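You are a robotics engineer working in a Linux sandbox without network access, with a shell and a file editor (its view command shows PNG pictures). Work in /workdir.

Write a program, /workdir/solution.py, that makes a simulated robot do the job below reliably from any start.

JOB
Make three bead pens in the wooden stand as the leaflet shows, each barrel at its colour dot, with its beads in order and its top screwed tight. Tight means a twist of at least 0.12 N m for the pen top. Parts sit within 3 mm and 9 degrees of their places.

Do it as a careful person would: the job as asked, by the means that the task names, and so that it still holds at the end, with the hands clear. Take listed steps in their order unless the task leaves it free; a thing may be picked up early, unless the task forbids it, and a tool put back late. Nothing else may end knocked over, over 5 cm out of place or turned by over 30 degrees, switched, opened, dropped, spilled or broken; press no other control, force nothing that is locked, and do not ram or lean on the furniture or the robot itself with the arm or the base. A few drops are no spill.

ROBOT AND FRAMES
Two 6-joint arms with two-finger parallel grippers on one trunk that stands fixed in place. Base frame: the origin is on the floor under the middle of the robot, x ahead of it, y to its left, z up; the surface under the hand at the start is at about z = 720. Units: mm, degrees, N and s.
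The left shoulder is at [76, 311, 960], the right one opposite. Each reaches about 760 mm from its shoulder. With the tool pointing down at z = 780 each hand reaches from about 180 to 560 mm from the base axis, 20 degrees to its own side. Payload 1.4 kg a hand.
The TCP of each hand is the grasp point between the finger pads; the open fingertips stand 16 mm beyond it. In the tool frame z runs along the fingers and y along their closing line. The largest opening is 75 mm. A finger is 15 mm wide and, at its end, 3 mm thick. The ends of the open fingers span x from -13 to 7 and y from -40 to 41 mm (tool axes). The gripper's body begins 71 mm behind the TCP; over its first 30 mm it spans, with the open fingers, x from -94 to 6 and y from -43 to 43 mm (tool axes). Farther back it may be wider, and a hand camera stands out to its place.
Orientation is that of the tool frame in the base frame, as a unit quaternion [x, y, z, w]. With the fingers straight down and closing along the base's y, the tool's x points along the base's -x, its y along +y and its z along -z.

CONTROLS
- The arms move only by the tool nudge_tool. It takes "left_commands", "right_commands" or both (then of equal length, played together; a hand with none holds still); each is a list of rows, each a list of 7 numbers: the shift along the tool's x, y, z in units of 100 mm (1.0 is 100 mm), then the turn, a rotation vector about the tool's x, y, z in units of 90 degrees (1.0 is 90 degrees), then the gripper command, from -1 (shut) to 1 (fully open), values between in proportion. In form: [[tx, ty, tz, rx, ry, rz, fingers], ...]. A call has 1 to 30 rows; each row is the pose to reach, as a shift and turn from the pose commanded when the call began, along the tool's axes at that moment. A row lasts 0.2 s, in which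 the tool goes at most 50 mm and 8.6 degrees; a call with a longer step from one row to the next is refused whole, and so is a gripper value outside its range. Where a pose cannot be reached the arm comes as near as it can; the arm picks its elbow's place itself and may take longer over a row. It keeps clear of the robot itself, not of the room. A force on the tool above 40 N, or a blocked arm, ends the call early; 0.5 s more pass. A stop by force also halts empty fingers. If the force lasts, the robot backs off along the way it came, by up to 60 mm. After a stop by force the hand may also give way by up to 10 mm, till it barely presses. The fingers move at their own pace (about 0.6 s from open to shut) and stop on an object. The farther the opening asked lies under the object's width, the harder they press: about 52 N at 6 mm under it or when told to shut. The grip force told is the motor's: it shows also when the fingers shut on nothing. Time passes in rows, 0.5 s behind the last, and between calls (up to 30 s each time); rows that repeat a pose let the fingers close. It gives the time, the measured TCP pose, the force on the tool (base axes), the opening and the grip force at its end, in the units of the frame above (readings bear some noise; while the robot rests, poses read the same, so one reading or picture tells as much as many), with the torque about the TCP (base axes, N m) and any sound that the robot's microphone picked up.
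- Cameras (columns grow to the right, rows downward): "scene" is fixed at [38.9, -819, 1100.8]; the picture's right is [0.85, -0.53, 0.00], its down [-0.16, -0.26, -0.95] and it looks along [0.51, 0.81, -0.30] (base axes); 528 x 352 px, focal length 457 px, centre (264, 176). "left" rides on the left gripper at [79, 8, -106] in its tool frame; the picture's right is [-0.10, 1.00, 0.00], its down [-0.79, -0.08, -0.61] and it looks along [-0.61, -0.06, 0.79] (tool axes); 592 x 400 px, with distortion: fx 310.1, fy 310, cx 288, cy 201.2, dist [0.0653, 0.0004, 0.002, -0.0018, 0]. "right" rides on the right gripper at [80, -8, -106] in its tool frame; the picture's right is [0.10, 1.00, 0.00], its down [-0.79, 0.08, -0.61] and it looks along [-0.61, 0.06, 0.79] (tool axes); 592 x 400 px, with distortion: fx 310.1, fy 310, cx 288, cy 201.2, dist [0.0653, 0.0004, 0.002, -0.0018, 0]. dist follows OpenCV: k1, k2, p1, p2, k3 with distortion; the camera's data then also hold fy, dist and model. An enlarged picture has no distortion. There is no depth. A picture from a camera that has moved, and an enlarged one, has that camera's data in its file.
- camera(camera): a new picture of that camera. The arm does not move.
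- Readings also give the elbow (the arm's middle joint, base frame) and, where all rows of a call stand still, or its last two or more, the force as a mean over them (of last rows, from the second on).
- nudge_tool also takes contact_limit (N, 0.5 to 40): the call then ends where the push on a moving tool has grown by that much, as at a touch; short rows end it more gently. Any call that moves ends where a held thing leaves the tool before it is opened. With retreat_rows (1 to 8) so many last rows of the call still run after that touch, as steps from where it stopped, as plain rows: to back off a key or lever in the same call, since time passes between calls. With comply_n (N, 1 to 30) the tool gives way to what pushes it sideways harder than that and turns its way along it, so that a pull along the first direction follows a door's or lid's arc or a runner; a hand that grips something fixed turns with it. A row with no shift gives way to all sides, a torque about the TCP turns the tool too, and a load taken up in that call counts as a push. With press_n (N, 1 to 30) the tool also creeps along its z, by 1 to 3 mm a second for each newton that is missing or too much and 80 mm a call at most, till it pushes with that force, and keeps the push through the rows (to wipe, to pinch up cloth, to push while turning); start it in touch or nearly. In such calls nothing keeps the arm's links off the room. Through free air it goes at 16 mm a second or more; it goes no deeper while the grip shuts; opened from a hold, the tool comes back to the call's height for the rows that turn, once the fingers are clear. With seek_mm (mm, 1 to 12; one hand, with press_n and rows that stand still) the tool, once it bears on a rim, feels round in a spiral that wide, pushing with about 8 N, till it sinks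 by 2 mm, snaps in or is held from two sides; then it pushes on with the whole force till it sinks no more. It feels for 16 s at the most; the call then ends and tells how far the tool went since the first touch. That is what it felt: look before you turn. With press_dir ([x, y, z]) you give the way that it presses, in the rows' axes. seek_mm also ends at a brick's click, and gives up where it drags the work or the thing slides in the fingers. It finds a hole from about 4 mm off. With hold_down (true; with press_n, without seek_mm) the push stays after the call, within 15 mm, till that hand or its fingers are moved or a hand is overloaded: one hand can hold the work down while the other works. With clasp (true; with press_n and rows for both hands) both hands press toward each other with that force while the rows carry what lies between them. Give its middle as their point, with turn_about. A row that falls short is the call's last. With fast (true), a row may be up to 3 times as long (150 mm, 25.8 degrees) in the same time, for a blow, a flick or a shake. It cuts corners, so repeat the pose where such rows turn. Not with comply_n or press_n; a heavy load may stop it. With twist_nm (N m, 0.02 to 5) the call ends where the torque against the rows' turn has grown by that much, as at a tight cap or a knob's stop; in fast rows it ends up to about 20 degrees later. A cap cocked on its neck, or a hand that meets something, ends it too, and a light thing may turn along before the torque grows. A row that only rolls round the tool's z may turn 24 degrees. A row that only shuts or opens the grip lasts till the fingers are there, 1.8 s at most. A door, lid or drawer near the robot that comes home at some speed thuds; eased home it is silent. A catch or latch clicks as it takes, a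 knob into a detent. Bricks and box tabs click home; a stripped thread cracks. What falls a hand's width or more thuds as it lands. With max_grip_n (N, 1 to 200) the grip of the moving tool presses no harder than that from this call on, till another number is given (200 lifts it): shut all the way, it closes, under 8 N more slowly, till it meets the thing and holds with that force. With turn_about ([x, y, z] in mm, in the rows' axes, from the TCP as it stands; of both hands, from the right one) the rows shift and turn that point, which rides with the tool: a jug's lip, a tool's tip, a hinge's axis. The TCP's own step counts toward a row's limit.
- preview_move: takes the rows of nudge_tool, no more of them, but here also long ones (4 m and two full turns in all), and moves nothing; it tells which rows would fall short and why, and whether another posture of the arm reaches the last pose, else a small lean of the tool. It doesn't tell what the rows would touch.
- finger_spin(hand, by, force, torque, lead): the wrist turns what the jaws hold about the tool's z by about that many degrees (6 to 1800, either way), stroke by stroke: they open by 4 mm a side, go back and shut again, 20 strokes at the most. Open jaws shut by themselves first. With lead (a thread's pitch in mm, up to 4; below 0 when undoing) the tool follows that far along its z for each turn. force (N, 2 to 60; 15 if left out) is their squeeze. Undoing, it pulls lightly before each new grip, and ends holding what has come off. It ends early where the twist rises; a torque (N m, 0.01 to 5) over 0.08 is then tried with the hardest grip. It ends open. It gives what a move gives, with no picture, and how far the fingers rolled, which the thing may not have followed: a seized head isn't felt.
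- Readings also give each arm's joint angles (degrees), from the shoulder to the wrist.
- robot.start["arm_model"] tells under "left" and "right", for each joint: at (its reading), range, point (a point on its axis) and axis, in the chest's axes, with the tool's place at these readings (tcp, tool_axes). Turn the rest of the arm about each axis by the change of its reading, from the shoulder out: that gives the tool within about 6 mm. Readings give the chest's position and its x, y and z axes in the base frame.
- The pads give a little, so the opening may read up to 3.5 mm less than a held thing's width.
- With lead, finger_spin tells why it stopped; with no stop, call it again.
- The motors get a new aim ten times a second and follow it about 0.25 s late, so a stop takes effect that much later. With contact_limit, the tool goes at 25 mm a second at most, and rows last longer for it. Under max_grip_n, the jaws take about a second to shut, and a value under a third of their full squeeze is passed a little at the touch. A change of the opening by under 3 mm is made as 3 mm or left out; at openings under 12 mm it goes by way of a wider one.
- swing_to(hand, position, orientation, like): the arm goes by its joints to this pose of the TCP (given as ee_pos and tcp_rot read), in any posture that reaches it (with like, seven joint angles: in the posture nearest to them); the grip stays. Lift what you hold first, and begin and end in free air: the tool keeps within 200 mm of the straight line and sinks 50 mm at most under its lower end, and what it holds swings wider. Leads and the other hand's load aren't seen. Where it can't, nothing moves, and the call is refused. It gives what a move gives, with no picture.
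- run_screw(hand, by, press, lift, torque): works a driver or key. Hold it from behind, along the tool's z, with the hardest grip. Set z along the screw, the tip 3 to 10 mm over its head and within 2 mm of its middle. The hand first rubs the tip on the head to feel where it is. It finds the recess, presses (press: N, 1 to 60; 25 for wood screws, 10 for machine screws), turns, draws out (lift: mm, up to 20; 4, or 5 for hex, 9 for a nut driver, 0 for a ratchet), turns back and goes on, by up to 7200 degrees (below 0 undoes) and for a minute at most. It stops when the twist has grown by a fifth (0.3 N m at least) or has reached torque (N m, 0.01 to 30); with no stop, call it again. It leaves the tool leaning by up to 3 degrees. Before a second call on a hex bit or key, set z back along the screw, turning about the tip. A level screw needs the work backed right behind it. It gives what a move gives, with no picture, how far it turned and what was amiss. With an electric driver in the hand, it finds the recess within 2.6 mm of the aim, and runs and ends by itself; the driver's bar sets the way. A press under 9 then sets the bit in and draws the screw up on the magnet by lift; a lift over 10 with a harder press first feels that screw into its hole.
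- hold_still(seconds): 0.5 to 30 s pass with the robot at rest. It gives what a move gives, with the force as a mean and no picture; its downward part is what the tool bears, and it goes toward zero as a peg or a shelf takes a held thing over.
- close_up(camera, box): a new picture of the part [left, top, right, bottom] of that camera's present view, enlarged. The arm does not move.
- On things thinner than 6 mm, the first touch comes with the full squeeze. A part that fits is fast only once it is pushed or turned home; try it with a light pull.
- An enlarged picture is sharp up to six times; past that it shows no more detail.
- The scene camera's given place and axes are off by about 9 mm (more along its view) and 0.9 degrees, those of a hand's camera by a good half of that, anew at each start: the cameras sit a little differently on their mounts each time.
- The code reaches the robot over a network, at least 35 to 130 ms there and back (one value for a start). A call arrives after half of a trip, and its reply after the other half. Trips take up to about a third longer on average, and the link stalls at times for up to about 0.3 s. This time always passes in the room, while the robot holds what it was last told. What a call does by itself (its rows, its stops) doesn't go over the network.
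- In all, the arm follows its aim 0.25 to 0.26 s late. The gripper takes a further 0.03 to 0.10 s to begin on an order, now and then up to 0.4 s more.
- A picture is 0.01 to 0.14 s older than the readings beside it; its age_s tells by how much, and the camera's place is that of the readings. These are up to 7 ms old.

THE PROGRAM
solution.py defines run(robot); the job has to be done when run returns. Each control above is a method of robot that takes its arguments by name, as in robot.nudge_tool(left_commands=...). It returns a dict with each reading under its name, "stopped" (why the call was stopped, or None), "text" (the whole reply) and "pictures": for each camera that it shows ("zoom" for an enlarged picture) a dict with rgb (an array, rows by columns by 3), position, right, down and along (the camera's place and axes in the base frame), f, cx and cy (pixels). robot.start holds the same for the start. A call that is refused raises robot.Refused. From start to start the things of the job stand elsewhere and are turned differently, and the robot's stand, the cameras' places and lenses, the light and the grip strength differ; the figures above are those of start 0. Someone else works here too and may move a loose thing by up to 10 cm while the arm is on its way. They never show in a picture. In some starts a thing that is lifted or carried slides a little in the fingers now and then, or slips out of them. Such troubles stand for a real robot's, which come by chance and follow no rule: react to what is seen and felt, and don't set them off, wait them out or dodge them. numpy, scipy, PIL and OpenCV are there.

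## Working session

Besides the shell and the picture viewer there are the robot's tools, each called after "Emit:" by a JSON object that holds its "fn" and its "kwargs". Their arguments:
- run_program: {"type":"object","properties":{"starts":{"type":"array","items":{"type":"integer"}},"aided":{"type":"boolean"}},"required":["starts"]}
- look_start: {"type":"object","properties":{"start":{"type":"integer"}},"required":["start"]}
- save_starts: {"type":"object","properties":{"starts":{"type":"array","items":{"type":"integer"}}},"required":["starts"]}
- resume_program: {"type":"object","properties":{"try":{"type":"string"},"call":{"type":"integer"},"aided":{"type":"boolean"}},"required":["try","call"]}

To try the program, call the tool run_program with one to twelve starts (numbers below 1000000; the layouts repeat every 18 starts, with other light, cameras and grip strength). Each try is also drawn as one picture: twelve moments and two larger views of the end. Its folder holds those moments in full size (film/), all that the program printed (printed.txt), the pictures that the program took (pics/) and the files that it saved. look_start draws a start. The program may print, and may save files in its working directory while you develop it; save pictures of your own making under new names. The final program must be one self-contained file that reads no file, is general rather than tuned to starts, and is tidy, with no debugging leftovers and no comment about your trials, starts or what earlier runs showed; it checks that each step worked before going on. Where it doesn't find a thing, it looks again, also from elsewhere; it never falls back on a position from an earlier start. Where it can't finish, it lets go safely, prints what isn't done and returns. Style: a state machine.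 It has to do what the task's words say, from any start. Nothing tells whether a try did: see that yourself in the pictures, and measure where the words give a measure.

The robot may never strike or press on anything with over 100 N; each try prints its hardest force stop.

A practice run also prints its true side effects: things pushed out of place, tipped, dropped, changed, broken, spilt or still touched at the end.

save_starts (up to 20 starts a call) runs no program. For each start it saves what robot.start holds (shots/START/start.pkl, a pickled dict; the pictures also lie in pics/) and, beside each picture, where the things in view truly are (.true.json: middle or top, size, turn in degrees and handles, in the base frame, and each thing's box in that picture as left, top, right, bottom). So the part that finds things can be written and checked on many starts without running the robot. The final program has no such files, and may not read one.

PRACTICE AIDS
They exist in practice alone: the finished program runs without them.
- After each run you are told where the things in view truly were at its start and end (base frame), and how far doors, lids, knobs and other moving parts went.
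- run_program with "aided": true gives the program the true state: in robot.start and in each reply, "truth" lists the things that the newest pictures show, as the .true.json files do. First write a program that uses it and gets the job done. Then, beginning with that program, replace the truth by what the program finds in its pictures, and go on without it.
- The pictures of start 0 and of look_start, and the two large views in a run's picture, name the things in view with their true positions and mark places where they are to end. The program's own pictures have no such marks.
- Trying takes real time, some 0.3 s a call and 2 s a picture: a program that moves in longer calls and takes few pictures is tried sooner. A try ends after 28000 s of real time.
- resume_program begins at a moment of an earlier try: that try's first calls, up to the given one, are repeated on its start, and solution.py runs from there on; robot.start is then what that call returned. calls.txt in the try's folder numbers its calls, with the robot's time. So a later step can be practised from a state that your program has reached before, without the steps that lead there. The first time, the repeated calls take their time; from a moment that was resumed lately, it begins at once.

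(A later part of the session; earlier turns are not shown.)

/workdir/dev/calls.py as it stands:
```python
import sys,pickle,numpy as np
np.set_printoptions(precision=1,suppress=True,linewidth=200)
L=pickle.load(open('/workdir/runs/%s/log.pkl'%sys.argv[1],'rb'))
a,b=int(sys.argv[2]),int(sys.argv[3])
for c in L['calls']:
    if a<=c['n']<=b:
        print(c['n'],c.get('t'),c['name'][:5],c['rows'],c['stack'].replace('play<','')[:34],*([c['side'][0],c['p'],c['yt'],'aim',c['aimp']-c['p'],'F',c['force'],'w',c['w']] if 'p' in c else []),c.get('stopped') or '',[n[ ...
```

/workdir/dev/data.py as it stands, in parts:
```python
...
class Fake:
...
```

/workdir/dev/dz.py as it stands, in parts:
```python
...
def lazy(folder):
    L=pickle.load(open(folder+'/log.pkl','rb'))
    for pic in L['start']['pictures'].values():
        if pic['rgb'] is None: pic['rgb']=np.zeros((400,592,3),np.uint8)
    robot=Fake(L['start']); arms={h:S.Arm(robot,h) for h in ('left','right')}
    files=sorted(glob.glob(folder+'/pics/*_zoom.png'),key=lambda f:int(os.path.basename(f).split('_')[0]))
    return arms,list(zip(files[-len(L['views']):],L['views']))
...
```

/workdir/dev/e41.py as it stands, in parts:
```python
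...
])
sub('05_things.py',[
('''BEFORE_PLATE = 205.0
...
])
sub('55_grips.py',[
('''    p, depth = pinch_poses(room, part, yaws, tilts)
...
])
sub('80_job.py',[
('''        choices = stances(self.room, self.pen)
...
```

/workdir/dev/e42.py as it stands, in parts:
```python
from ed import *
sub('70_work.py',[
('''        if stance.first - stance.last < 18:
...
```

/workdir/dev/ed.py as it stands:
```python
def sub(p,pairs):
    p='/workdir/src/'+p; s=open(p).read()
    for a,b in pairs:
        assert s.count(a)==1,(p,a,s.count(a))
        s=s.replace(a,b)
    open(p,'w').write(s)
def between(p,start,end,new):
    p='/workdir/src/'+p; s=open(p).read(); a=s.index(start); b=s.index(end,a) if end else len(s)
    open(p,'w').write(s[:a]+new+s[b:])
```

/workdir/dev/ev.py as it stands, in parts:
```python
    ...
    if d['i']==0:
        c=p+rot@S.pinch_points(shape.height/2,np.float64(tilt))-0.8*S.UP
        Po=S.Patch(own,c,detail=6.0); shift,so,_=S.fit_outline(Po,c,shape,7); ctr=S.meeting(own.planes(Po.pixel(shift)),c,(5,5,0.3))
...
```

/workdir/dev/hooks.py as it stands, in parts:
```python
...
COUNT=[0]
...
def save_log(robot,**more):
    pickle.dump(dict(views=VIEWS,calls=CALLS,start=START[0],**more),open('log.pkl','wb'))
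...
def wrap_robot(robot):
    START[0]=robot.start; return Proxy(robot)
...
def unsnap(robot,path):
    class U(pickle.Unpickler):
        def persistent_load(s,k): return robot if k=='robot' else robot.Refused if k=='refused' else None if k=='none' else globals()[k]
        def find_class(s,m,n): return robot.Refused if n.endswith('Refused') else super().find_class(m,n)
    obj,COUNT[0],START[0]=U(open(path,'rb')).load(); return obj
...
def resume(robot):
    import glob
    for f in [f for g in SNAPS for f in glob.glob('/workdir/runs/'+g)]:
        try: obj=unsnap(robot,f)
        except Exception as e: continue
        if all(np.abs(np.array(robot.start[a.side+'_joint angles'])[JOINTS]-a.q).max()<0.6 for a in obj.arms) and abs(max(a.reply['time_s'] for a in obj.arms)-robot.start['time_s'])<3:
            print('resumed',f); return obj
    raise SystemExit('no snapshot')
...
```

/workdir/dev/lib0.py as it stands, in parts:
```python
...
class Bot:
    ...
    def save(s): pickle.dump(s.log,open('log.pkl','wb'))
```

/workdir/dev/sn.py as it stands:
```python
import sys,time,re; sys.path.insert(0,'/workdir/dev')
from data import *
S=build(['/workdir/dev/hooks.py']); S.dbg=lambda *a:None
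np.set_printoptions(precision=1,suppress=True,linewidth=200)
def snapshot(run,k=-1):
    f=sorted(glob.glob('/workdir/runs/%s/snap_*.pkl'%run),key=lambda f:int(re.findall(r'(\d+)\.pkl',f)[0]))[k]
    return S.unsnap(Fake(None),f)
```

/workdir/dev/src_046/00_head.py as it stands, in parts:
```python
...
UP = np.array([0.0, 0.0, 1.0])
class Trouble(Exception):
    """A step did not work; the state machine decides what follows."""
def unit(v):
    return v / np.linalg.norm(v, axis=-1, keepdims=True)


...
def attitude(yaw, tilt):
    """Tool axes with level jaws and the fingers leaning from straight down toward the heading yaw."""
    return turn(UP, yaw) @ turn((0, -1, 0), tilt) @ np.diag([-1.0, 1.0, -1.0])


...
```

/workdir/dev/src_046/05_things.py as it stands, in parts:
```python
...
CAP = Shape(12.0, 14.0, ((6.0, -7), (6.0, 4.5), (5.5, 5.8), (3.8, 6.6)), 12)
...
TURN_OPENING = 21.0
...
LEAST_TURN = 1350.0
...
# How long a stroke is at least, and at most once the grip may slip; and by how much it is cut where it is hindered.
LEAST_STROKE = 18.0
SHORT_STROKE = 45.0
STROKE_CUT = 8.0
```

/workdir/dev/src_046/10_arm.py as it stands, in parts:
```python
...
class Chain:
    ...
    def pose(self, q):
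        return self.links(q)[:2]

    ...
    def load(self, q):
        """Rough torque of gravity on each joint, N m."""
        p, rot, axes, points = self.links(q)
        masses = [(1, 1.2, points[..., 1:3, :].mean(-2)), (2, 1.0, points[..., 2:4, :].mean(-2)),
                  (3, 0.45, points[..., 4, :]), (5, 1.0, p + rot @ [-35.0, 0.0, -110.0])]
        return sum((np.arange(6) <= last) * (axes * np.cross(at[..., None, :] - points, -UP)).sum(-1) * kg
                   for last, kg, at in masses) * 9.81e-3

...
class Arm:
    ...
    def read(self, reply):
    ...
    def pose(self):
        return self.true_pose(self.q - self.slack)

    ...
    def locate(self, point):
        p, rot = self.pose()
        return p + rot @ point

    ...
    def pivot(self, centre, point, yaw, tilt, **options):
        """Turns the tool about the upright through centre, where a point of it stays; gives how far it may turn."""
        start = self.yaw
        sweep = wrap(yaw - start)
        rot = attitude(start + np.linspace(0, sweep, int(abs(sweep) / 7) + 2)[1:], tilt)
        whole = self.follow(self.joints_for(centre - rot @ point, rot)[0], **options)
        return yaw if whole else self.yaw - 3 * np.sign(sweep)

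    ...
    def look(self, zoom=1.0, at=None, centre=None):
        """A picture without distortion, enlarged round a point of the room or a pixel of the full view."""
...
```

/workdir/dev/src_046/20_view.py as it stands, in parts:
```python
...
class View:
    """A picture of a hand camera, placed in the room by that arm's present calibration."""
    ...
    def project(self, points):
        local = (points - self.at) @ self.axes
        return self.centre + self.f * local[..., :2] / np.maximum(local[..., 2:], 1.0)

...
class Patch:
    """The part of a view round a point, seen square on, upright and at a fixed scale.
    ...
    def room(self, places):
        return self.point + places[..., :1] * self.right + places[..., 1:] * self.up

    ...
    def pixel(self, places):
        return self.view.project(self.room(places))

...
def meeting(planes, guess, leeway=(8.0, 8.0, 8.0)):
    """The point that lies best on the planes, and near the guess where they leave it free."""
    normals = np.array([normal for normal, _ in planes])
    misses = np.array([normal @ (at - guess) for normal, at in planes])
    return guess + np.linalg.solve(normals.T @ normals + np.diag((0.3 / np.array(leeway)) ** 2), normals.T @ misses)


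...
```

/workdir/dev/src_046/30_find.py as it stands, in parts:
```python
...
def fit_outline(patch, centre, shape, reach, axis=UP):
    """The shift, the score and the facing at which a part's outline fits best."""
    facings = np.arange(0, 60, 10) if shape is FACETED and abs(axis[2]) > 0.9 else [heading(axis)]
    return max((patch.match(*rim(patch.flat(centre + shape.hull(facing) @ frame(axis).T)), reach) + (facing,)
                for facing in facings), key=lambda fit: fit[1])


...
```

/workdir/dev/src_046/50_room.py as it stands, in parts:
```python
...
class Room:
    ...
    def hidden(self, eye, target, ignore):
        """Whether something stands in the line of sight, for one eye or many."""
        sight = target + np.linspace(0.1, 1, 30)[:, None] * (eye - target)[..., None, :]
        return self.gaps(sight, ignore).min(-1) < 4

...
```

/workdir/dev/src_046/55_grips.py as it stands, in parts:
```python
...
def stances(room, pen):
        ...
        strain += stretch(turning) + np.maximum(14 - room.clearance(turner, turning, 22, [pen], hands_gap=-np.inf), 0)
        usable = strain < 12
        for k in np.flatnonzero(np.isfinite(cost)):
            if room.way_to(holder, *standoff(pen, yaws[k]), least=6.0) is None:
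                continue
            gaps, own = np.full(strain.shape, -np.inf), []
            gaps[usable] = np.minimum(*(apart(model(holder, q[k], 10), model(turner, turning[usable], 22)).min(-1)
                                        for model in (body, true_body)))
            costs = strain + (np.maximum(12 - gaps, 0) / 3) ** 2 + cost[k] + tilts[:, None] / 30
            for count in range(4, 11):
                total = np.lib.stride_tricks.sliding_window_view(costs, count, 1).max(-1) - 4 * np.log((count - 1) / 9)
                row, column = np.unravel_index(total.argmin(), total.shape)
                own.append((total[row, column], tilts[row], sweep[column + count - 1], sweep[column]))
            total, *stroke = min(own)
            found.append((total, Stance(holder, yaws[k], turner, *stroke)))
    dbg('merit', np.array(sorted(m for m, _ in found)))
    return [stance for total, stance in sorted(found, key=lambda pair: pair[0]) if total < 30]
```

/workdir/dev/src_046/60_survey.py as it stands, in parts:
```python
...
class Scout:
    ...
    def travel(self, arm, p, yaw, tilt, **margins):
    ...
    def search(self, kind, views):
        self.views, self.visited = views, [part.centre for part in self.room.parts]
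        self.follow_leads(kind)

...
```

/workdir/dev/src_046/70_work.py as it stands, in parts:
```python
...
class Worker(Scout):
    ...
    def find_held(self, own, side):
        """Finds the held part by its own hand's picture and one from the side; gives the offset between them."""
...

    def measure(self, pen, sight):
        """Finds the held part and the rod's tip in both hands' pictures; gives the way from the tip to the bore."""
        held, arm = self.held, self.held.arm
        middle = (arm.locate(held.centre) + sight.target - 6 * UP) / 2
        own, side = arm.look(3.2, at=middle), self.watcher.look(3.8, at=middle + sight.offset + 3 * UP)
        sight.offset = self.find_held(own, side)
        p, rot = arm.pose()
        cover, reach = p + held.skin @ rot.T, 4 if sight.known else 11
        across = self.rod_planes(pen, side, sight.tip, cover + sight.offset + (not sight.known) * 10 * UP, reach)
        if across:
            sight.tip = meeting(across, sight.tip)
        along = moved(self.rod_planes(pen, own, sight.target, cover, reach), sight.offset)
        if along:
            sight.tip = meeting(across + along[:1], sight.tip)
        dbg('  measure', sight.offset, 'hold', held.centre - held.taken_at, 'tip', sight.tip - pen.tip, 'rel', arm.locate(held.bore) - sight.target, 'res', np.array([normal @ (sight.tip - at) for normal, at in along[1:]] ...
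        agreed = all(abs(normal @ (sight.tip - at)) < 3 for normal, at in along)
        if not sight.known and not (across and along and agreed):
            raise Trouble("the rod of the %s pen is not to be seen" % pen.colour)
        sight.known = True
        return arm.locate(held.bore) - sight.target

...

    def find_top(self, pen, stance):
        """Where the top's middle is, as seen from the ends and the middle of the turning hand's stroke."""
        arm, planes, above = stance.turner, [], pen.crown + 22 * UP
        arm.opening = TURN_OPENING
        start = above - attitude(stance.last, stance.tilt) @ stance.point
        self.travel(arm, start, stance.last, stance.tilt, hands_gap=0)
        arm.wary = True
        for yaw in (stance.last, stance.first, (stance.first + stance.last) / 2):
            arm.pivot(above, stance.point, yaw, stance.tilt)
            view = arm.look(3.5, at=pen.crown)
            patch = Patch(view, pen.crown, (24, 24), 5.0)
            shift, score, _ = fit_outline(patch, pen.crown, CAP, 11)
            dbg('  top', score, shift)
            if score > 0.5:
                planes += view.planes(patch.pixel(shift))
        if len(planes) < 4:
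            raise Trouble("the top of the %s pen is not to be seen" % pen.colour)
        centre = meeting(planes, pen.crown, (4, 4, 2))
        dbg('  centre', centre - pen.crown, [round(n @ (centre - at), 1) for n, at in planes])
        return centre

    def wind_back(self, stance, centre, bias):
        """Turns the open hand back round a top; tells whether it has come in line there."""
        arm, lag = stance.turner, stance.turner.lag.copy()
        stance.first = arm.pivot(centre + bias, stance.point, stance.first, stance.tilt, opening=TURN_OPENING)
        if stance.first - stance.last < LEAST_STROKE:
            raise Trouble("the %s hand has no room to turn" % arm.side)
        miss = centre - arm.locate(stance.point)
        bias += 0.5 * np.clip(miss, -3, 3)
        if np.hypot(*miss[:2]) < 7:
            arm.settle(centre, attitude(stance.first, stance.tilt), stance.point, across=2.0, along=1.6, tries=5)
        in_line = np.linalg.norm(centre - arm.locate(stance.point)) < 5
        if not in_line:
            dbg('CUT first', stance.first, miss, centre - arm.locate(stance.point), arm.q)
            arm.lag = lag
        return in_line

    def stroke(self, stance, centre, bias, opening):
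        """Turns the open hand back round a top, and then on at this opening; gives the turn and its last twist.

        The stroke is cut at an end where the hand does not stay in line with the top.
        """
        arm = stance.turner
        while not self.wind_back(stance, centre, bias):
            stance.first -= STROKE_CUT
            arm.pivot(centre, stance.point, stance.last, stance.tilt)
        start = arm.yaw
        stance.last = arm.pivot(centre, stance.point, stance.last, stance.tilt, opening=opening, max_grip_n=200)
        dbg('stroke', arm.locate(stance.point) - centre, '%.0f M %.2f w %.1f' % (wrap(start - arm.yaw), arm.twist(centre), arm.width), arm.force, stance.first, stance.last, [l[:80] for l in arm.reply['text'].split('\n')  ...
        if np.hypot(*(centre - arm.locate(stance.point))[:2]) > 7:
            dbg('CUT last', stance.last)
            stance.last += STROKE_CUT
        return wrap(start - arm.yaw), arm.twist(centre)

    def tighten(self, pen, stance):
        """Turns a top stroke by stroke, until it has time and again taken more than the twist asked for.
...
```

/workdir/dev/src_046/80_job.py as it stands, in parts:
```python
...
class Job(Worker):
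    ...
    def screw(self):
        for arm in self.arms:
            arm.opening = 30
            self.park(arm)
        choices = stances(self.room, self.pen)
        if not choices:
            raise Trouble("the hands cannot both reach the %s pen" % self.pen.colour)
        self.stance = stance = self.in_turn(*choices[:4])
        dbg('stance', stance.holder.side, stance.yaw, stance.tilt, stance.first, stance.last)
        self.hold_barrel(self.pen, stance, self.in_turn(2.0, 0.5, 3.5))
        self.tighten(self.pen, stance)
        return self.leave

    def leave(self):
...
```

```bash
cd /workdir/dev; cat > e50.py <<'EOF'
from ed import *
sub('55_grips.py',[("""            costs = strain + (np.maximum(12 - gaps, 0) / 3) ** 2 + cost[k] + tilts[:, None] / 30
            for count in range(4, 11):""","""            nearness = (np.maximum(12 - gaps, 0) / 3) ** 2 + 1.5 * np.maximum(7 - gaps, 0) ** 2
            costs = strain + nearness + cost[k] + tilts[:, None] / 30
            for count in range(3, 11):"""),
("if total < 30]","if total < 45]")])
sub('05_things.py',[("LEAST_STROKE = 18.0","LEAST_STROKE = 11.0"),
("STROKE_CUT = 8.0","STROKE_CUT = 8.0\n\n# How far apart the headings are at least from which a top is sighted.\nSIGHTING_ANGLE = 45.0")])
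between('70_work.py','    def find_top(','    def wind_back(','''    def find_top(self, pen, stance):
        """Where the top's middle is, as seen from the ends and the middle of the turning hand's stroke."""
        arm, sightings, above = stance.turner, [], pen.crown + 22 * UP
        ends = np.array([stance.last, stance.first])
        inner = np.abs(ends - stance.yaw).argmin()
        ends[inner] += (2 * inner - 1) * max(SIGHTING_ANGLE - np.ptp(ends), 0)
        arm.opening = TURN_OPENING
        self.travel(arm, above - attitude(ends[0], stance.tilt) @ stance.point, ends[0], stance.tilt, hands_gap=0)
        arm.wary = True
        for yaw in (*ends, (stance.first + stance.last) / 2):
            arm.pivot(above, stance.point, yaw, stance.tilt)
            view = arm.look(3.5, at=pen.crown)
            patch = Patch(view, pen.crown, (24, 24), 5.0)
            shift, score, _ = fit_outline(patch, pen.crown, CAP, 11)
            dbg('  top', yaw, score, shift)
            if score > 0.5:
                sightings.append((score, view.planes(patch.pixel(shift))))
        sightings.sort(key=lambda sighting: sighting[0])
        while len(sightings) > 1:
            planes = [plane for _, own in sightings for plane in own]
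            centre = meeting(planes, pen.crown, (4, 4, 2))
            dbg('  centre', centre - pen.crown, np.array([n @ (centre - at) for n, at in planes]))
            if all(abs(normal @ (centre - at)) < 3 for normal, at in planes):
                return centre
            sightings.pop(0)
        raise Trouble("the top of the %s pen is not to be seen" % pen.colour)

''')
sub('70_work.py',[("""                stance.last += STROKE_CUT
            else:
                idle""","""                stance.last += STROKE_CUT * (stance.first - stance.last > LEAST_STROKE + 2 * STROKE_CUT)
            else:
                idle"""),
("""    def measure(self, pen, sight):""",'''    def check_depth(self, own):
        """Checks by its size in its own hand's picture that the held part is not farther off than is thought."""
        held, arm = self.held, self.held.arm
        centre, axis = arm.locate(held.centre), arm.pose()[1] @ held.axis
        places = centre + np.array([[0], [3], [11]]) * unit(centre - own.at)
        *near, far = (fit_outline(Patch(own, at, detail=6.0), at, held.part.shape, 2, axis)[1] for at in places)
        dbg('  depth', np.array(near) * 100, far)
        if far > max(near) + 0.06:
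            raise Trouble("the %s part sits too far out in the fingers" % held.part.kind)

    def measure(self, pen, sight):'''),
("""        sight.offset = self.find_held(own, side)
""","""        sight.offset = self.find_held(own, side)
        if not sight.known:
            self.check_depth(own)
""")])
sub('80_job.py',[("""        self.tighten(self.pen, stance)
        return self.leave
""","""        before = self.pen.turned
        try:
            self.tighten(self.pen, stance)
        except Trouble:
            # A try that has brought the top well on does not count as a setback.
            self.tally[self.pen, self.kind] -= int(min(self.pen.turned, LEAST_TURN) > before + 200)
            raise
        return self.leave
""")])
EOF
python3 e50.py; grep -h " centre " ../runs/04[1-6]*/dbg.txt | sed 's/np.float64//g; s/[()]//g' | python3 -c "
import sys,re,numpy as np
R=[max(abs(float(x)) for x in re.findall(r'-?[\d.]+',l.split('] [')[1])) for l in sys.stdin]
print(len(R),np.sort(R)[-12:])"
sed -i 's/for x,y in((365,-50).*/for x,y in((365,50),(415,0),(465,50),(515,-100),(515,-50),(515,0),(515,100),(565,50),(565,-50)):/' st3.py; time python3 st3.py
```

```text
115 [1.2 1.3 1.4 1.4 1.5 1.6 1.6 1.7 1.8 1.8 5.4 5.5]
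365 50 r  20 t 0   60.. -30 m 0.4 g10 p24/99 e 87 | r  20 t 0   60.. -30 m 0.4 g10 p19/99 e 72 | l  20 t 0   60.. -30 m 0.7 g10 p35/99 e 63 31.2s
415 0 r -10 t 5   30.. -50 m 0.9 g10 p72/99 e 68 | l  10 t10   50.. -30 m 2.1 g 9 p63/99 e 59 | l  10 t 5   50.. -30 m 0.9 g10 p72/99 e 68 36.6s
465 50 r -10 t10   30.. -50 m 1.4 g 9 p99/99 e 69 | r -20 t10   20.. -60 m 3.2 g 9 p99/99 e 52 | r 100 t40  -10..-100 m 2.8 g 8 p99/99 e 63 22.6s
515 -100 l-100 t40   90..   0 m 3.4 g 7 p99/99 e 59 | l -30 t40  100..  70 m 8.2 g 7 p99/99 e 54 | r  90 t60  -20.. -70 m 5.0 g10 p99/99 e 64 16.7s
515 -50 l-100 t45   80..  10 m 3.5 g 9 p99/99 e 69 | r  30 t60  -70..-100 m 8.5 g 8 p99/99 e 50 | r  90 t50  -20.. -70 m 5.0 g 9 p99/99 e 62 17.5s
515 0 l-100 t45   80..  10 m 3.8 g 9 p99/99 e 58 | r  30 t60  -70..-100 m 8.7 g 7 p99/99 e 56 | r 100 t45  -10.. -80 m 3.8 g 9 p99/99 e 58 17.9s
515 100 l -90 t60   70..  20 m 5.0 g10 p99/99 e 64 | r  30 t40  -70..-100 m 8.2 g 7 p99/99 e 53 | r 100 t40    0.. -90 m 3.4 g 7 p99/99 e 59 16.9s
565 50 l -90 t60   70..  20 m 5.6 g 9 p99/99 e 59 | r  30 t55  -70.. -90 m10.7 g 6 p99/99 e 48 | r  90 t50  -20.. -70 m 4.8 g 9 p99/99 e 64 14.2s
565 -50 l -90 t50   70..  20 m 4.8 g 9 p99/99 e 64 | l -30 t55   90..  70 m10.6 g 6 p99/99 e 48 | r  90 t60  -20.. -70 m 5.6 g 9 p99/99 e 59 14.8s
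real	3m9.227s
user	3m1.749s
sys	0m3.158s
```

```bash
cd /workdir/dev; cat > /tmp/q.py <<'EOF'
import sys; sys.path.insert(0,'/workdir/dev')
from sn import *
import cv2
sys.argv=['x']; exec(open('/workdir/dev/dz.py').read().split('D=np')[0].split('from sn import *')[1])
arms,vs=lazy('/workdir/runs/046_start141'); ims=[]
j=S.unsnap(Fake(None),'/workdir/runs/046_start141/snap_1799.pkl'); pen=j.room.pens[1]
for f,v in vs:
    if v['tag']=='find_top' and 1800<v['call']<1830:
        arm=arms[v['side']]; arm.errors=v['errors']; arm.white=v['white']
        im=np.array(Image.open(f).convert('RGB')); w=S.View(arm,v['q'],dict(v['pic'],rgb=im.copy()))
        for pt in (pen.crown,pen.neck): cv2.drawMarker(im,tuple(int(x) for x in w.project(pt)),(0,255,0),cv2.MARKER_CROSS,20,1)
        print(v['call'],v['q'],arm.chain.load(v['q'])); ims.append(im)
Image.fromarray(np.hstack(ims)).resize((1500,338)).save('/tmp/m.png')
EOF
python3 /tmp/q.py; grep -B4 " centre .*5\.[45])" ../runs/04[1-6]*/dbg.txt | cut -c1-200; python3 calls.py 046_start141 1813 1830 2>&1 | cut -c1-210
```

```text
1818 [ 14.2  64.5  33.7  69.4  34.2 -68.1] [ 0.  12.4  5.2  0.4  0.4 -0. ]
1822 [ 17.6  38.2  86.   14.4  52.7 -27.2] [ 0.  10.5  5.6  1.1  0.2 -0. ]
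1826 [ 15.7  45.6  69.   34.2  41.6 -45.8] [ 0.  11.2  5.6  0.9  0.3 -0. ]
../runs/041_start123/dbg.txt-1755 holder waist [-0.7  4.1 -4. ] True [-0.7  0.1 -1. ] 9.00 51.10 [ 0.  -0.4  1.5]
../runs/041_start123/dbg.txt-1760   top 0.74 [-2.7 -2.6]
../runs/041_start123/dbg.txt-1764   top 0.48 [ 0.2 -9.6]
../runs/041_start123/dbg.txt-1768   top 0.71 [-3.2 -2.1]
../runs/041_start123/dbg.txt:1768   centre [ 2.6 -0.7 -6.1] [np.float64(0.3), np.float64(-2.6), np.float64(-0.1), np.float64(5.5), np.float64(1.8), np.float64(-2.5)]
--
../runs/046_start141/dbg.txt-1813 holder shift [1.8 0.8 0.3] own [ 0.1  0.6 -0.4] [0.1 0.1 0.6] 9.20 50.90 [-0.6 -0.9  0.9]
../runs/046_start141/dbg.txt-1818   top 0.53 [-9.2  6.8]
../runs/046_start141/dbg.txt-1822   top 0.62 [5.  0.2]
../runs/046_start141/dbg.txt-1826   top 0.66 [3.7 0.5]
../runs/046_start141/dbg.txt:1826   centre [  6.3 -22.3  -0. ] [np.float64(4.4), np.float64(-5.4), np.float64(0.5), np.float64(2.1), np.float64(-4.7), np.float64(3.4)]
1813 2544.0 nudge 3 grip<hold_barrel<screw<run r [564.9  53.9 791.7] [40.5 71.2] aim [-1.4  2.6 -2.2] F [-0.6 -0.9  0.9] w 9.2  
1814 2548.3 nudge 18 follow<travel<find_top<tighten l [556.5  60.9 896.4] [-92.6  55.6] aim [ 1.3 -3.3  8.4] F [3.3 0.  0. ] w 20.7  
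1815 None previ 3 allowed<follow<pivot<find_top  ['every row is in reach']
1816 2549.5 nudge 3 follow<pivot<find_top<tighten l [558.5  60.9 895.2] [-91.8  55.7] aim [0.6 1.5 7. ] F [ 7.8 -1.2  1.4] w 20.7  
1817 2550.5 hold_ 0 rest<look<find_top<tighten<screw l [558.5  61.  895.2] [-91.8  55.6] aim [0.5 1.4 7. ] F [ 7.8 -1.   0.7] w 20.7  
1818 None close 0 look<find_top<tighten<screw<run  
1819 None previ 7 allowed<follow<pivot<find_top  ['every row is in reach']
1820 2552.6 nudge 7 follow<pivot<find_top<tighten l [550.5  61.9 890.2] [-61.7  53.2] aim [-1.5 -5.9 11. ] F [ 5.1 -0.4 -1.5] w 20.7  
1821 2553.6 hold_ 0 rest<look<find_top<tighten<screw l [550.9  61.8 890.3] [-61.6  53.2] aim [-1.8 -5.8 10.9] F [ 5.5 -1.6  0.4] w 20.7  
1822 None close 0 look<find_top<tighten<screw<run  
1823 None previ 5 allowed<follow<pivot<find_top  ['every row is in reach']
1824 2555.2 nudge 5 follow<pivot<find_top<tighten l [557.6  58.9 903.7] [-77.3  54.9] aim [-0.6 -0.8 -5.7] F [-5.  -0.2 -0.7] w 20.7  
1825 2556.3 hold_ 0 rest<look<find_top<tighten<screw l [557.2  58.9 903.6] [-77.4  54.9] aim [-0.2 -0.9 -5.6] F [-5.5  1.1 -1.2] w 20.7  
1826 None close 0 look<find_top<tighten<screw<run  
1827 None previ 8 allowed<follow<go<hover  ['every row is in reach']
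1828 2558.6 nudge 8 follow<go<hover<tighten l [563.3  43.8 888. ] [-78.2  54.3] aim [  4.5  -9.3 -11.9] F [-8.   3.9  1.6] w 21.1  
1829 None previ 6 allowed<trim<settle<hover  ['every row is in reach']
1830 2560.3 nudge 6 trim<settle<hover<tighten l [563.4  43.7 887. ] [-79.1  54. ] aim [ -1.   -5.3 -16.3] F [-6.5  3.7  1.3] w 20.9  
```

View /tmp/m.png

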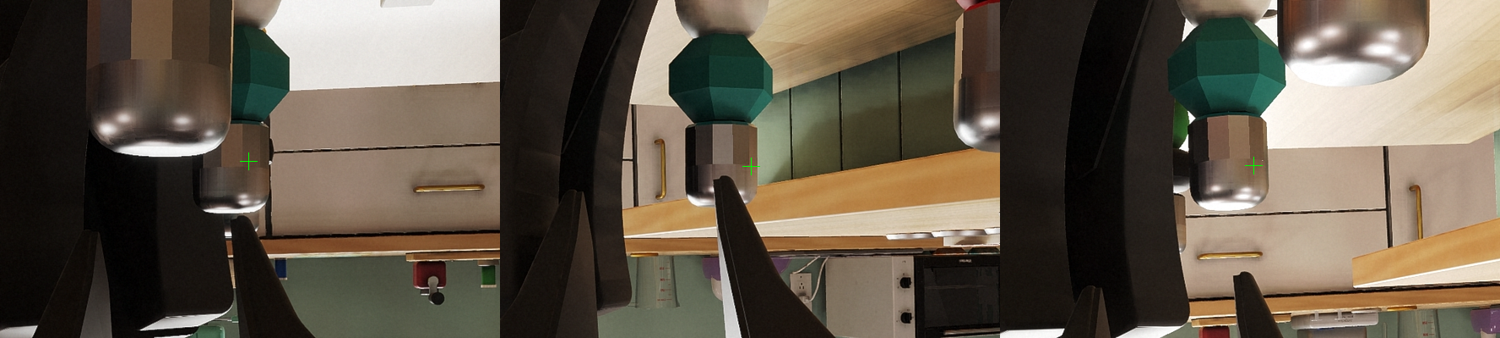

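```bash
cd /workdir/dev; cat > e51.py <<'EOF'
from ed import *
sub('70_work.py',[("""        for yaw in (*ends, (stance.first + stance.last) / 2):""","""        for yaw in np.linspace(*ends, 4):"""),
("""            if score > 0.5:
                sightings.append((score, view.planes(patch.pixel(shift))))
""","""            if score > 0.5 and not self.room.hidden(view.at, pen.crown, [pen]):
                sightings.append((score, view.planes(patch.pixel(shift))))
        arm.pivot(above, stance.point, (stance.first + stance.last) / 2, stance.tilt)
"""),
("as seen from the ends and the middle of the turning hand's stroke.","as seen from several headings along the turning hand's stroke.")])
EOF
python3 e51.py; sed -n '1280,1295p' ../runs/046_start141/calls.txt | cut -c1-150; grep -n "^12[5-9][0-9] " ../runs/046_start141/dbg.txt | cut -c1-120 | tail -12;  sed -n '1254,1264p' ../runs/046_start159/calls.txt | cut -c1-150
cat > r4.py <<'EOF'

SNAPS=['046_start141/snap_1288.pkl','046_start159/snap_1260.pkl']
def HOOK(job,state):
    if state.__name__=='choose':
        save_log(job.arms[0].robot)
        if job.room.pens[1].tight or COUNT[0]>HOOK.end: raise SystemError('done')
def run(robot):
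    robot=wrap_robot(robot); job=resume(robot); HOOK.end=COUNT[0]+700
    job.look_round=job.choose; job.faults=(Trouble,robot.Refused)
    try: job.run()
    except SystemError as e: print(e)
    finally: save_log(robot)
EOF
cd ..; ./b.sh dev/hooks.py dev/r4.py
```

```text
1280 1788.9 s preview_move
1281 1790.8 s nudge_tool
1282 1792.0 s nudge_tool
1283 1793.9 s nudge_tool
1284 1799.5 s nudge_tool
1285 1804.9 s nudge_tool
1286 1809.8 s nudge_tool
1287 1810.9 s hold_still
1288 1810.9 s close_up
1289 1815.4 s nudge_tool
1290 1826.2 s nudge_tool
1291 1827.6 s nudge_tool
1292 1828.6 s hold_still
1293 1828.7 s close_up
1294 1833.5 s nudge_tool
1295 1834.6 s hold_still
619:1265 stroke [0.4 1.4 1.5] 44 M 0.19 w 11.2 [-4.8 -5.4 -0.3] 65.00 20.00 []
620:1269 stroke [-0.9  1.5  1.3] 44 M 0.29 w 11.2 [-4.2 -4.8  0.4] 65.00 20.00 []
621:1273 stroke [-0.3  1.3  0.5] 44 M 0.27 w 11.4 [-4.6 -4.2  0.3] 65.00 20.00 []
622:1277 stroke [0.4 1.6 1. ] 44 M 0.33 w 11.2 [-3.7 -4.2  0.5] 65.00 20.00 []
623:1277 TIGHT pink 1757.69 0.24 0.09
624:1277 STATE leave pink None 1787.60
625:1288 check top 0.76 [-1.2 -3. ] gap 0.20
626:1288 STATE choose pink None 1810.90
627:1288 STATE screw teal None 1810.90
628:1289 merit [12.6 13.8 14.4 14.7 14.9 15.7 16.2 18.1 18.6 21.6 28.  29.8 50.5 81.1]
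629:1289 stance right 30.00 40.00 -30.00 -80.00
630:1296   side 0.84 [9.3 0.6] 0.77 [ 2.5 -1.6]
1254 1727.6 s nudge_tool
1255 1728.8 s nudge_tool
1256 1728.9 s close_up
1257 1728.9 s close_up
1258 1730.2 s nudge_tool
1259 1732.0 s nudge_tool
1260 1732.1 s close_up
1261 1736.3 s nudge_tool
1262 1740.7 s nudge_tool
1263 1751.6 s nudge_tool
1264 1753.0 s nudge_tool
```

Emit:
{"fn": "resume_program", "kwargs": {"try": "046_start141", "call": 1287}}

```text
start 141: the program ran to its end; ended at 2445 s after 587 calls; force stops 0; side effects: none; picture: runs/047_start141/film.png
truly, at the start (base frame, mm): pen barrel middle [645.0, -270.0, 796.0], turned -90.0 degrees; round bead middle [492.0, 311.0, 733.0], turned -36.0 degrees; faceted bead middle [452.0, -251.0, 733.0], turned -105.0 degrees; flat bead middle [456.0, 385.0, 730.0], turned -131.0 degrees; round bead middle [619.0, 206.0, 733.0], turned 37.0 degrees; pen barrel middle [645.0, -170.0, 796.0], turned -90.0 degrees; round bead middle [416.0, -194.0, 733.0], turned -42.0 degrees; flat bead middle [455.0, 240.0, 730.0], turned -90.0 degrees; round bead middle [623.0, 339.0, 733.0], turned 72.0 degrees; faceted bead middle [491.0, 266.0, 733.0], turned -67.0 degrees; pen barrel middle [645.0, -220.0, 796.0], turned -90.0 degrees; faceted bead middle [455.0, 295.0, 733.0], turned -90.0 degrees; round bead middle [565.0, 324.0, 733.0], turned 37.0 degrees; round bead middle [464.0, -361.0, 733.0], turned 148.0 degrees; flat bead middle [521.0, 369.0, 730.0], turned -139.0 degrees; pen top middle [421.0, 86.0, 733.0], turned 73.0 degrees
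truly, at the end (base frame, mm): pen barrel middle [566.0, 123.0, 802.0], turned -79.0 degrees; round bead middle [563.0, 49.0, 845.0], turned -107.0 degrees; flat bead middle [564.0, 49.0, 834.0], turned 174.0 degrees; pen barrel middle [565.0, 50.0, 802.0], turned -38.0 degrees; round bead middle [565.0, 49.0, 823.0], turned -29.0 degrees; flat bead middle [565.0, 126.0, 848.0], turned -115.0 degrees; round bead middle [566.0, 125.0, 823.0], turned 37.0 degrees; faceted bead middle [563.0, 48.0, 859.0], turned -7.0 degrees; pen barrel middle [569.0, -18.0, 802.0], turned -69.0 degrees; faceted bead middle [570.0, -19.0, 823.0], turned -133.0 degrees; round bead middle [571.0, -18.0, 837.0], turned -10.0 degrees; round bead middle [571.0, -18.0, 851.0], turned -163.0 degrees; flat bead middle [572.0, -18.0, 862.0], turned 140.0 degrees; pen top middle [562.0, 48.0, 872.0], turned 55.0 degrees; pen top middle [564.0, 127.0, 872.0], turned -164.0 degrees; pen top middle [572.0, -18.0, 874.0], turned 144.0 degrees
resumed /workdir/runs/046_start141/snap_1288.pkl
Trouble at 1936 s: the left hand has no room to turn
done
```

```bash
cd /workdir; grep -v "STATE" runs/047_start141/dbg.txt | cut -c1-130 | awk '!/stroke/ || NR<45 || NR%3==0'
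```

```text
1289 merit [ 13.8  15.   15.4  24.9  33.6  39.   40.4  52.   52.3  67.5  96.6 119.9 264.7 636.4]
1289 stance right 30.00 55.00 -70.00 -90.00
1296   side 0.82 [9. 1.] 0.81 [ 2.4 -1.7]
1300 holder shift [ 5.9  3.1 -0.2] own [ 0.6  2.8 -2.1] [-0.2 -0.2  1. ] 9.20 51.10 [-1.2 -0.7  0.1]
1305   top -90.00 0.68 [2.5 0.3]
1309   top -75.00 0.66 [ 2.8 -0.1]
1313   top -60.00 0.64 [ 2.6 -0.3]
1317   top -45.00 0.71 [ 2.5 -0.6]
1319   centre [-2.6 -0.7 -0.2] [ 0.1 -0.  -0.  -0.1 -0.1  0.1]
1331 stroke [ 2.1 -3.2  5.5] 20 M 0.05 w 21.1 [-5.4  0.4  0.5] -70.00 -90.00 []
1339 stroke [-3.3 -1.7  0.8] 20 M 0.08 w 21.1 [-7.2  0.5 -0.9] -70.00 -90.00 []
1343 stroke [10.9 -4.8 10.8] 21 M 0.01 w 21.1 [-6.4 -0.7  0.9] -70.00 -90.00 []
1343 CUT last -90.00
1347 stroke [ 1.   0.1 -2.1] 12 M 0.11 w 11.2 [-6.4 -0.2  0. ] -70.00 -82.00 []
1359 stroke [ 1.  -0.  -1.3] 11 M 0.09 w 11.2 [-5.5 -0.2 -0.1] -70.00 -82.00 []
1365 stroke [ 0.7  1.3 -0.9] 12 M 0.15 w 11.1 [-5.5  0.  -0.3] -70.00 -82.00 []
1373 stroke [ 1.  -0.2  0.5] 12 M 0.14 w 11.1 [-6.5 -0.2 -0.3] -70.00 -82.00 []
1381 stroke [ 1.1 -0.2  1. ] 11 M 0.09 w 11.1 [-6.4 -0.4  0.8] -70.00 -82.00 []
1385 stroke [ 1.1  0.7 -1.1] 12 M 0.16 w 11.1 [-6.  -0.3 -0.6] -70.00 -82.00 []
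1389 stroke [ 0.8 -0.6 -1.9] 12 M 0.15 w 11.2 [-5.1 -0.1  0.4] -70.00 -82.00 []
1393 stroke [ 0.7  0.1 -0. ] 12 M 0.15 w 11.1 [-5.9 -0.3 -0.7] -70.00 -82.00 []
1397 stroke [ 1.  -0.9 -1.2] 12 M 0.06 w 11.1 [-3.2 -0.3 -0.4] -70.00 -82.00 []
1409 CUT first -70.00 [ 0.1 -0.9 -3.5] [ 4.4 -1.3  2.5] [ 15.9  42.1  81.9  17.5  46.7 -38.2]
1413 TROUBLE the left hand has no room to turn
1427 pen moved pink [-0.3  0.8  0. ]
1427 pen moved teal [ 1.1 -1.6 -0. ]
1427 pen moved purple [ 4.3 -0.9 -0. ]
1430 check top 0.69 [ 3.6 -0.6] gap 0.30
1431 merit [ 13.8  15.   15.4  24.9  33.6  39.   40.4  52.   52.3  67.5  96.6 119.9 264.7 636.4]
1431 stance right 40.00 45.00 -60.00 -80.00
1438   side 0.84 [ 9.3 -0.7] 0.78 [ 2.1 -1.6]
1443 holder shift [ 7.1  1.2 -0. ] own [ 0.7  0.8 -2.2] [0.2 0.6 0.5] 9.40 50.60 [-1.1 -0.3 -0.4]
1448   top -80.00 0.67 [2.3 0.2]
1452   top -65.00 0.63 [2.5 0.3]
1456   top -50.00 0.71 [3.4 0.9]
1460   top -35.00 0.69 [3.4 0.2]
1462   centre [-1.9 -2.8 -0.1] [ 0.2  0.3 -0.1  0.6 -0.  -0.2 -0.2 -0.7]
1468 stroke [-2.2 -3.  -0.2] 20 M 0.12 w 21.1 [-8.   0.7 -0.9] -60.00 -80.00 []
1472 stroke [-0.8 -1.9  1.1] 20 M 0.05 w 21.1 [-6.8  0.3 -0.2] -60.00 -80.00 []
1476 stroke [-1.3 -2.   1.4] 20 M 0.05 w 21.1 [-7.1  1.3 -0.6] -60.00 -80.00 []
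1480 stroke [ 1.3 -0.1 -0.2] 20 M 0.13 w 11.1 [-6.1  0.6 -0.1] -60.00 -80.00 []
1484 stroke [ 0.9  0.8 -1.3] 20 M 0.13 w 11.2 [-6.4  1.3  0. ] -60.00 -80.00 []
1494 stroke [ 0.7 -0.1  0.3] 20 M 0.11 w 11.1 [-6.3  0.6 -0.1] -60.00 -80.00 []
1498 stroke [ 0.9  0.3 -0.4] 20 M 0.14 w 11.1 [-6.9  1.4  0.5] -60.00 -80.00 []
1502 stroke [ 1.1 -0.4  0.1] 20 M 0.10 w 11.1 [-6.6  0.9  0.1] -60.00 -80.00 []
1516 stroke [ 0.1  0.2 -0.5] 20 M 0.14 w 11.1 [-6.4  1.  -0.2] -60.00 -80.00 []
1528 stroke [0.5 0.1 1. ] 19 M 0.14 w 10.9 [-5.7  1.  -0.8] -60.00 -80.00 []
1540 stroke [ 0.6 -0.1  0.4] 20 M 0.14 w 11.1 [-6.1  1.5 -0.2] -60.00 -80.00 []
1552 stroke [ 0.9 -0.6 -0.7] 20 M 0.12 w 11.1 [-5.8  0.8  0.8] -60.00 -80.00 []
1566 stroke [ 0.9 -1.1  0.8] 20 M 0.14 w 11.1 [-7.4  1.5 -0.9] -60.00 -80.00 []
1586 stroke [ 0.5  0.  -0.1] 20 M 0.09 w 11.1 [-5.2  1.1 -0.7] -60.00 -80.00 []
1598 stroke [ 0.5  0.  -1.4] 20 M 0.13 w 11.2 [-5.5  1.1 -0.4] -60.00 -80.00 []
1610 stroke [ 0.6  0.3 -1.1] 20 M 0.11 w 11.2 [-6.4  0.9 -0.1] -60.00 -80.00 []
1622 stroke [ 0.5 -0.3  0.4] 20 M 0.13 w 11.2 [-6.5  0.9 -0.4] -60.00 -80.00 []
1634 stroke [-0.   0.2 -1. ] 20 M 0.16 w 11.2 [-6.   0.5 -0.5] -60.00 -80.00 []
1652 stroke [ 0.  -0.   0.1] 20 M 0.09 w 11.2 [-4.7  0.4 -0.4] -60.00 -80.00 []
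1664 stroke [ 0.3  0.  -0.3] 19 M 0.11 w 10.9 [-6.5  2.  -0.2] -60.00 -80.00 []
1676 stroke [0.2 0.3 0.3] 20 M 0.15 w 11.1 [-6.3  1.4 -0.2] -60.00 -80.00 []
1688 stroke [ 0.   0.6 -1. ] 19 M 0.09 w 11.1 [-4.6  0.8 -0.4] -60.00 -80.00 []
1700 stroke [-0.   0.6  0.4] 19 M 0.13 w 11.1 [-5.3  1.2  0.3] -60.00 -80.00 []
1712 stroke [ 0.   0.8 -0.8] 20 M 0.10 w 11.1 [-5.8  1.   0.4] -60.00 -80.00 []
1724 stroke [ 0.3 -0.4 -0.1] 20 M 0.14 w 11.1 [-5.4  0.4 -0.6] -60.00 -80.00 []
1738 stroke [ 0.3 -0.  -0.6] 20 M 0.14 w 11.1 [-5.8  1.1 -0.5] -60.00 -80.00 []
1752 stroke [ 0.5 -0.3 -0.7] 20 M 0.11 w 11.1 [-5.9  0.6  0.2] -60.00 -80.00 []
1764 stroke [-0.1  0.5 -0.1] 20 M 0.12 w 10.9 [-5.3  0.9  0.6] -60.00 -80.00 []
1776 stroke [ 0.5 -0.5 -0. ] 20 M 0.13 w 10.9 [-5.7  0.4  0. ] -60.00 -80.00 []
1788 stroke [-0.1  0.5  0.3] 20 M 0.12 w 11.1 [-6.3  0.9 -0.5] -60.00 -80.00 []
1800 stroke [ 0.1 -0.2  0.6] 19 M 0.12 w 11.1 [-6.6  0.7  0. ] -60.00 -80.00 []
1812 stroke [ 0.6  1.  -1.2] 19 M 0.13 w 11.1 [-4.4  0.4  0.9] -60.00 -80.00 []
1836 stroke [ 1.  -0.3  0.9] 20 M 0.20 w 11.1 [-7.2  1.6 -0.5] -60.00 -80.00 []
1852 stroke [ 0.8  0.4 -1.2] 19 M 0.20 w 11.1 [-5.7  0.4  0.9] -60.00 -80.00 []
1864 stroke [ 0.8 -0.5 -0. ] 20 M 0.19 w 11.2 [-5.9  1.4 -0.3] -60.00 -80.00 []
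1864 TIGHT teal 1798.64 0.13 0.05
1875 check top 0.69 [ 2.2 -0.9] gap 0.26
```

```bash
cd /workdir; grep "stroke" runs/047_start141/dbg.txt | tail -92 | sed 's/.*\] \([-0-9]*\) M \([-0-9.]*\) .*/\1:\2/' | tr '\n' ' '; echo; cat > /tmp/tw.py <<'EOF'
import glob,re,numpy as np
for f in sorted(glob.glob('/workdir/runs/04[2-6]*/dbg.txt')):
    seq=[];st=''
    for l in open(f):
        if ' stance ' in l: seq=[]; st=' '.join(x.replace('.00','') for x in l.split()[2:])
        m=re.search(r'stroke .*?\] (-?\d+) M (-?[\d.]+) w ([\d.]+)',l)
        if m: seq.append(tuple(map(float,m.groups())))
        if 'TIGHT' in l and len(seq)>12:
            s=np.array(seq); o=s[s[:,2]>15]; c=s[s[:,2]<15]
            if np.median(c[:,0])<48: print(f.split('/')[3],'%-22s'%st,'open %.2f run %.2f'%(np.median(o[:,1]),np.median(c[:-6,1])),' '.join('%.2f'%x for x in c[-11:,1]),l.split()[3])
EOF
python3 /tmp/tw.py
```

```text
12:0.15 12:0.15 12:0.06 20:0.12 20:0.05 20:0.05 20:0.13 20:0.13 20:0.11 20:0.14 20:0.10 20:0.13 20:0.12 20:0.14 20:0.10 20:0.12 19:0.14 20:0.10 20:0.14 20:0.14 19:0.14 20:0.11 20:0.12 19:0.14 20:0.12 20:0.14 20:0.13 20:0.13 20:0.09 20:0.15 20:0.10 20:0.13 20:0.10 20:0.11 20:0.11 19:0.11 20:0.12 20:0.13 19:0.14 20:0.15 20:0.16 20:0.14 19:0.12 20:0.09 20:0.14 19:0.10 19:0.11 20:0.13 20:0.08 20:0.15 20:0.11 20:0.13 19:0.09 20:0.15 19:0.12 19:0.13 20:0.15 19:0.14 20:0.10 20:0.15 20:0.16 20:0.14 20:0.12 20:0.15 20:0.14 20:0.15 19:0.09 20:0.11 20:0.09 20:0.14 20:0.12 20:0.11 20:0.15 20:0.13 20:0.16 19:0.13 20:0.12 20:0.14 20:0.13 19:0.12 20:0.15 20:0.11 19:0.13 20:0.15 20:0.15 20:0.20 20:0.14 19:0.19 19:0.20 19:0.23 20:0.21 20:0.19 
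046_start140 left 10 10 50 -20      open 0.06 run 0.05 0.03 0.02 0.08 0.05 0.05 0.08 0.14 0.15 0.21 0.20 0.20 1477.43
046_start162 left -30 40 100 70     open 0.08 run 0.10 0.11 0.12 0.11 0.12 0.11 0.09 0.18 0.20 0.24 0.29 0.27 1540.88
```

```bash
cd /workdir; sed -i 's/if np.median(c\[:,0\])<48: print/print/; s/04\[2-6\]/04[2-7]/; s/c\[-11:,1\])/c[-9:,1]-np.median(c[:-6,1])),"|%d"%c[-5,0]/' /tmp/tw.py; python3 /tmp/tw.py | sed 's/_start/ /; s/0\././g' | cut -c1-120
```

```text
046 140 left -100 40 100 10    open .06 run .09 .04 .01 .01 .01 -.05 .07 .12 .18 .15 |90 1618.65
046 140 left 10 10 50 -20      open .06 run .05 .03 .00 .00 .03 .09 .10 .16 .15 .15 |22 1477.43
046 140 left -0 5 40 -40       open .01 run .06 -.01 -.03 .00 .02 .10 .08 .12 .22 .19 |80 1609.32
046 141 left -80 60 70 20      open .10 run .11 .02 .07 .09 .22 .09 .08 .18 .16 .22 |44 1757.69
046 141 right 90 50 -20 -70    open .10 run .12 .00 -.02 .06 .06 .11 .17 .13 .09 .23 |49 1676.69
046 143 right 0 5 40 -40       open .04 run .04 -.01 .01 -.04 .01 .10 .12 .14 .18 .24 |79 164.89
046 143 right -10 10 30 -50    open .04 run .06 -.03 .00 .03 -.01 .02 .07 .14 .14 .19 |79 152.59
046 143 right 100 40 -10 -100  open .04 run .09 .03 .00 .00 .02 .15 .04 .19 .13 .16 |82 165.87
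046 159 right 90 50 -20 -70    open .09 run .13 -.01 -.02 -.02 -.01 -.02 .08 .12 .12 .15 |50 1575.57
046 162 left -100 40 90 0      open .06 run .10 .17 .04 -.05 .12 .16 -.01 -.01 .13 .18 |45 1935.77
046 162 left -30 40 100 70     open .08 run .10 .01 .02 .01 -.01 .08 .10 .14 .19 .17 |30 154.88
046 162 left -30 25 100 50     open .06 run .08 .13 .03 .05 .15 .16 -.03 .17 .10 .19 |45 227.73
046 164 left -80 40 120 30     open .04 run .09 .02 .00 -.03 -.01 .09 .06 .14 .17 .13 |90 1618.45
046 164 left 10 5 50 -30       open .02 run .05 .00 .00 -.02 -.06 .04 .11 .16 .15 .23 |79 1564.38
047 141 right 40 45 -60 -80    open .05 run .13 .02 .02 .07 .01 .06 .07 .10 .08 .06 |19 1798.64
```

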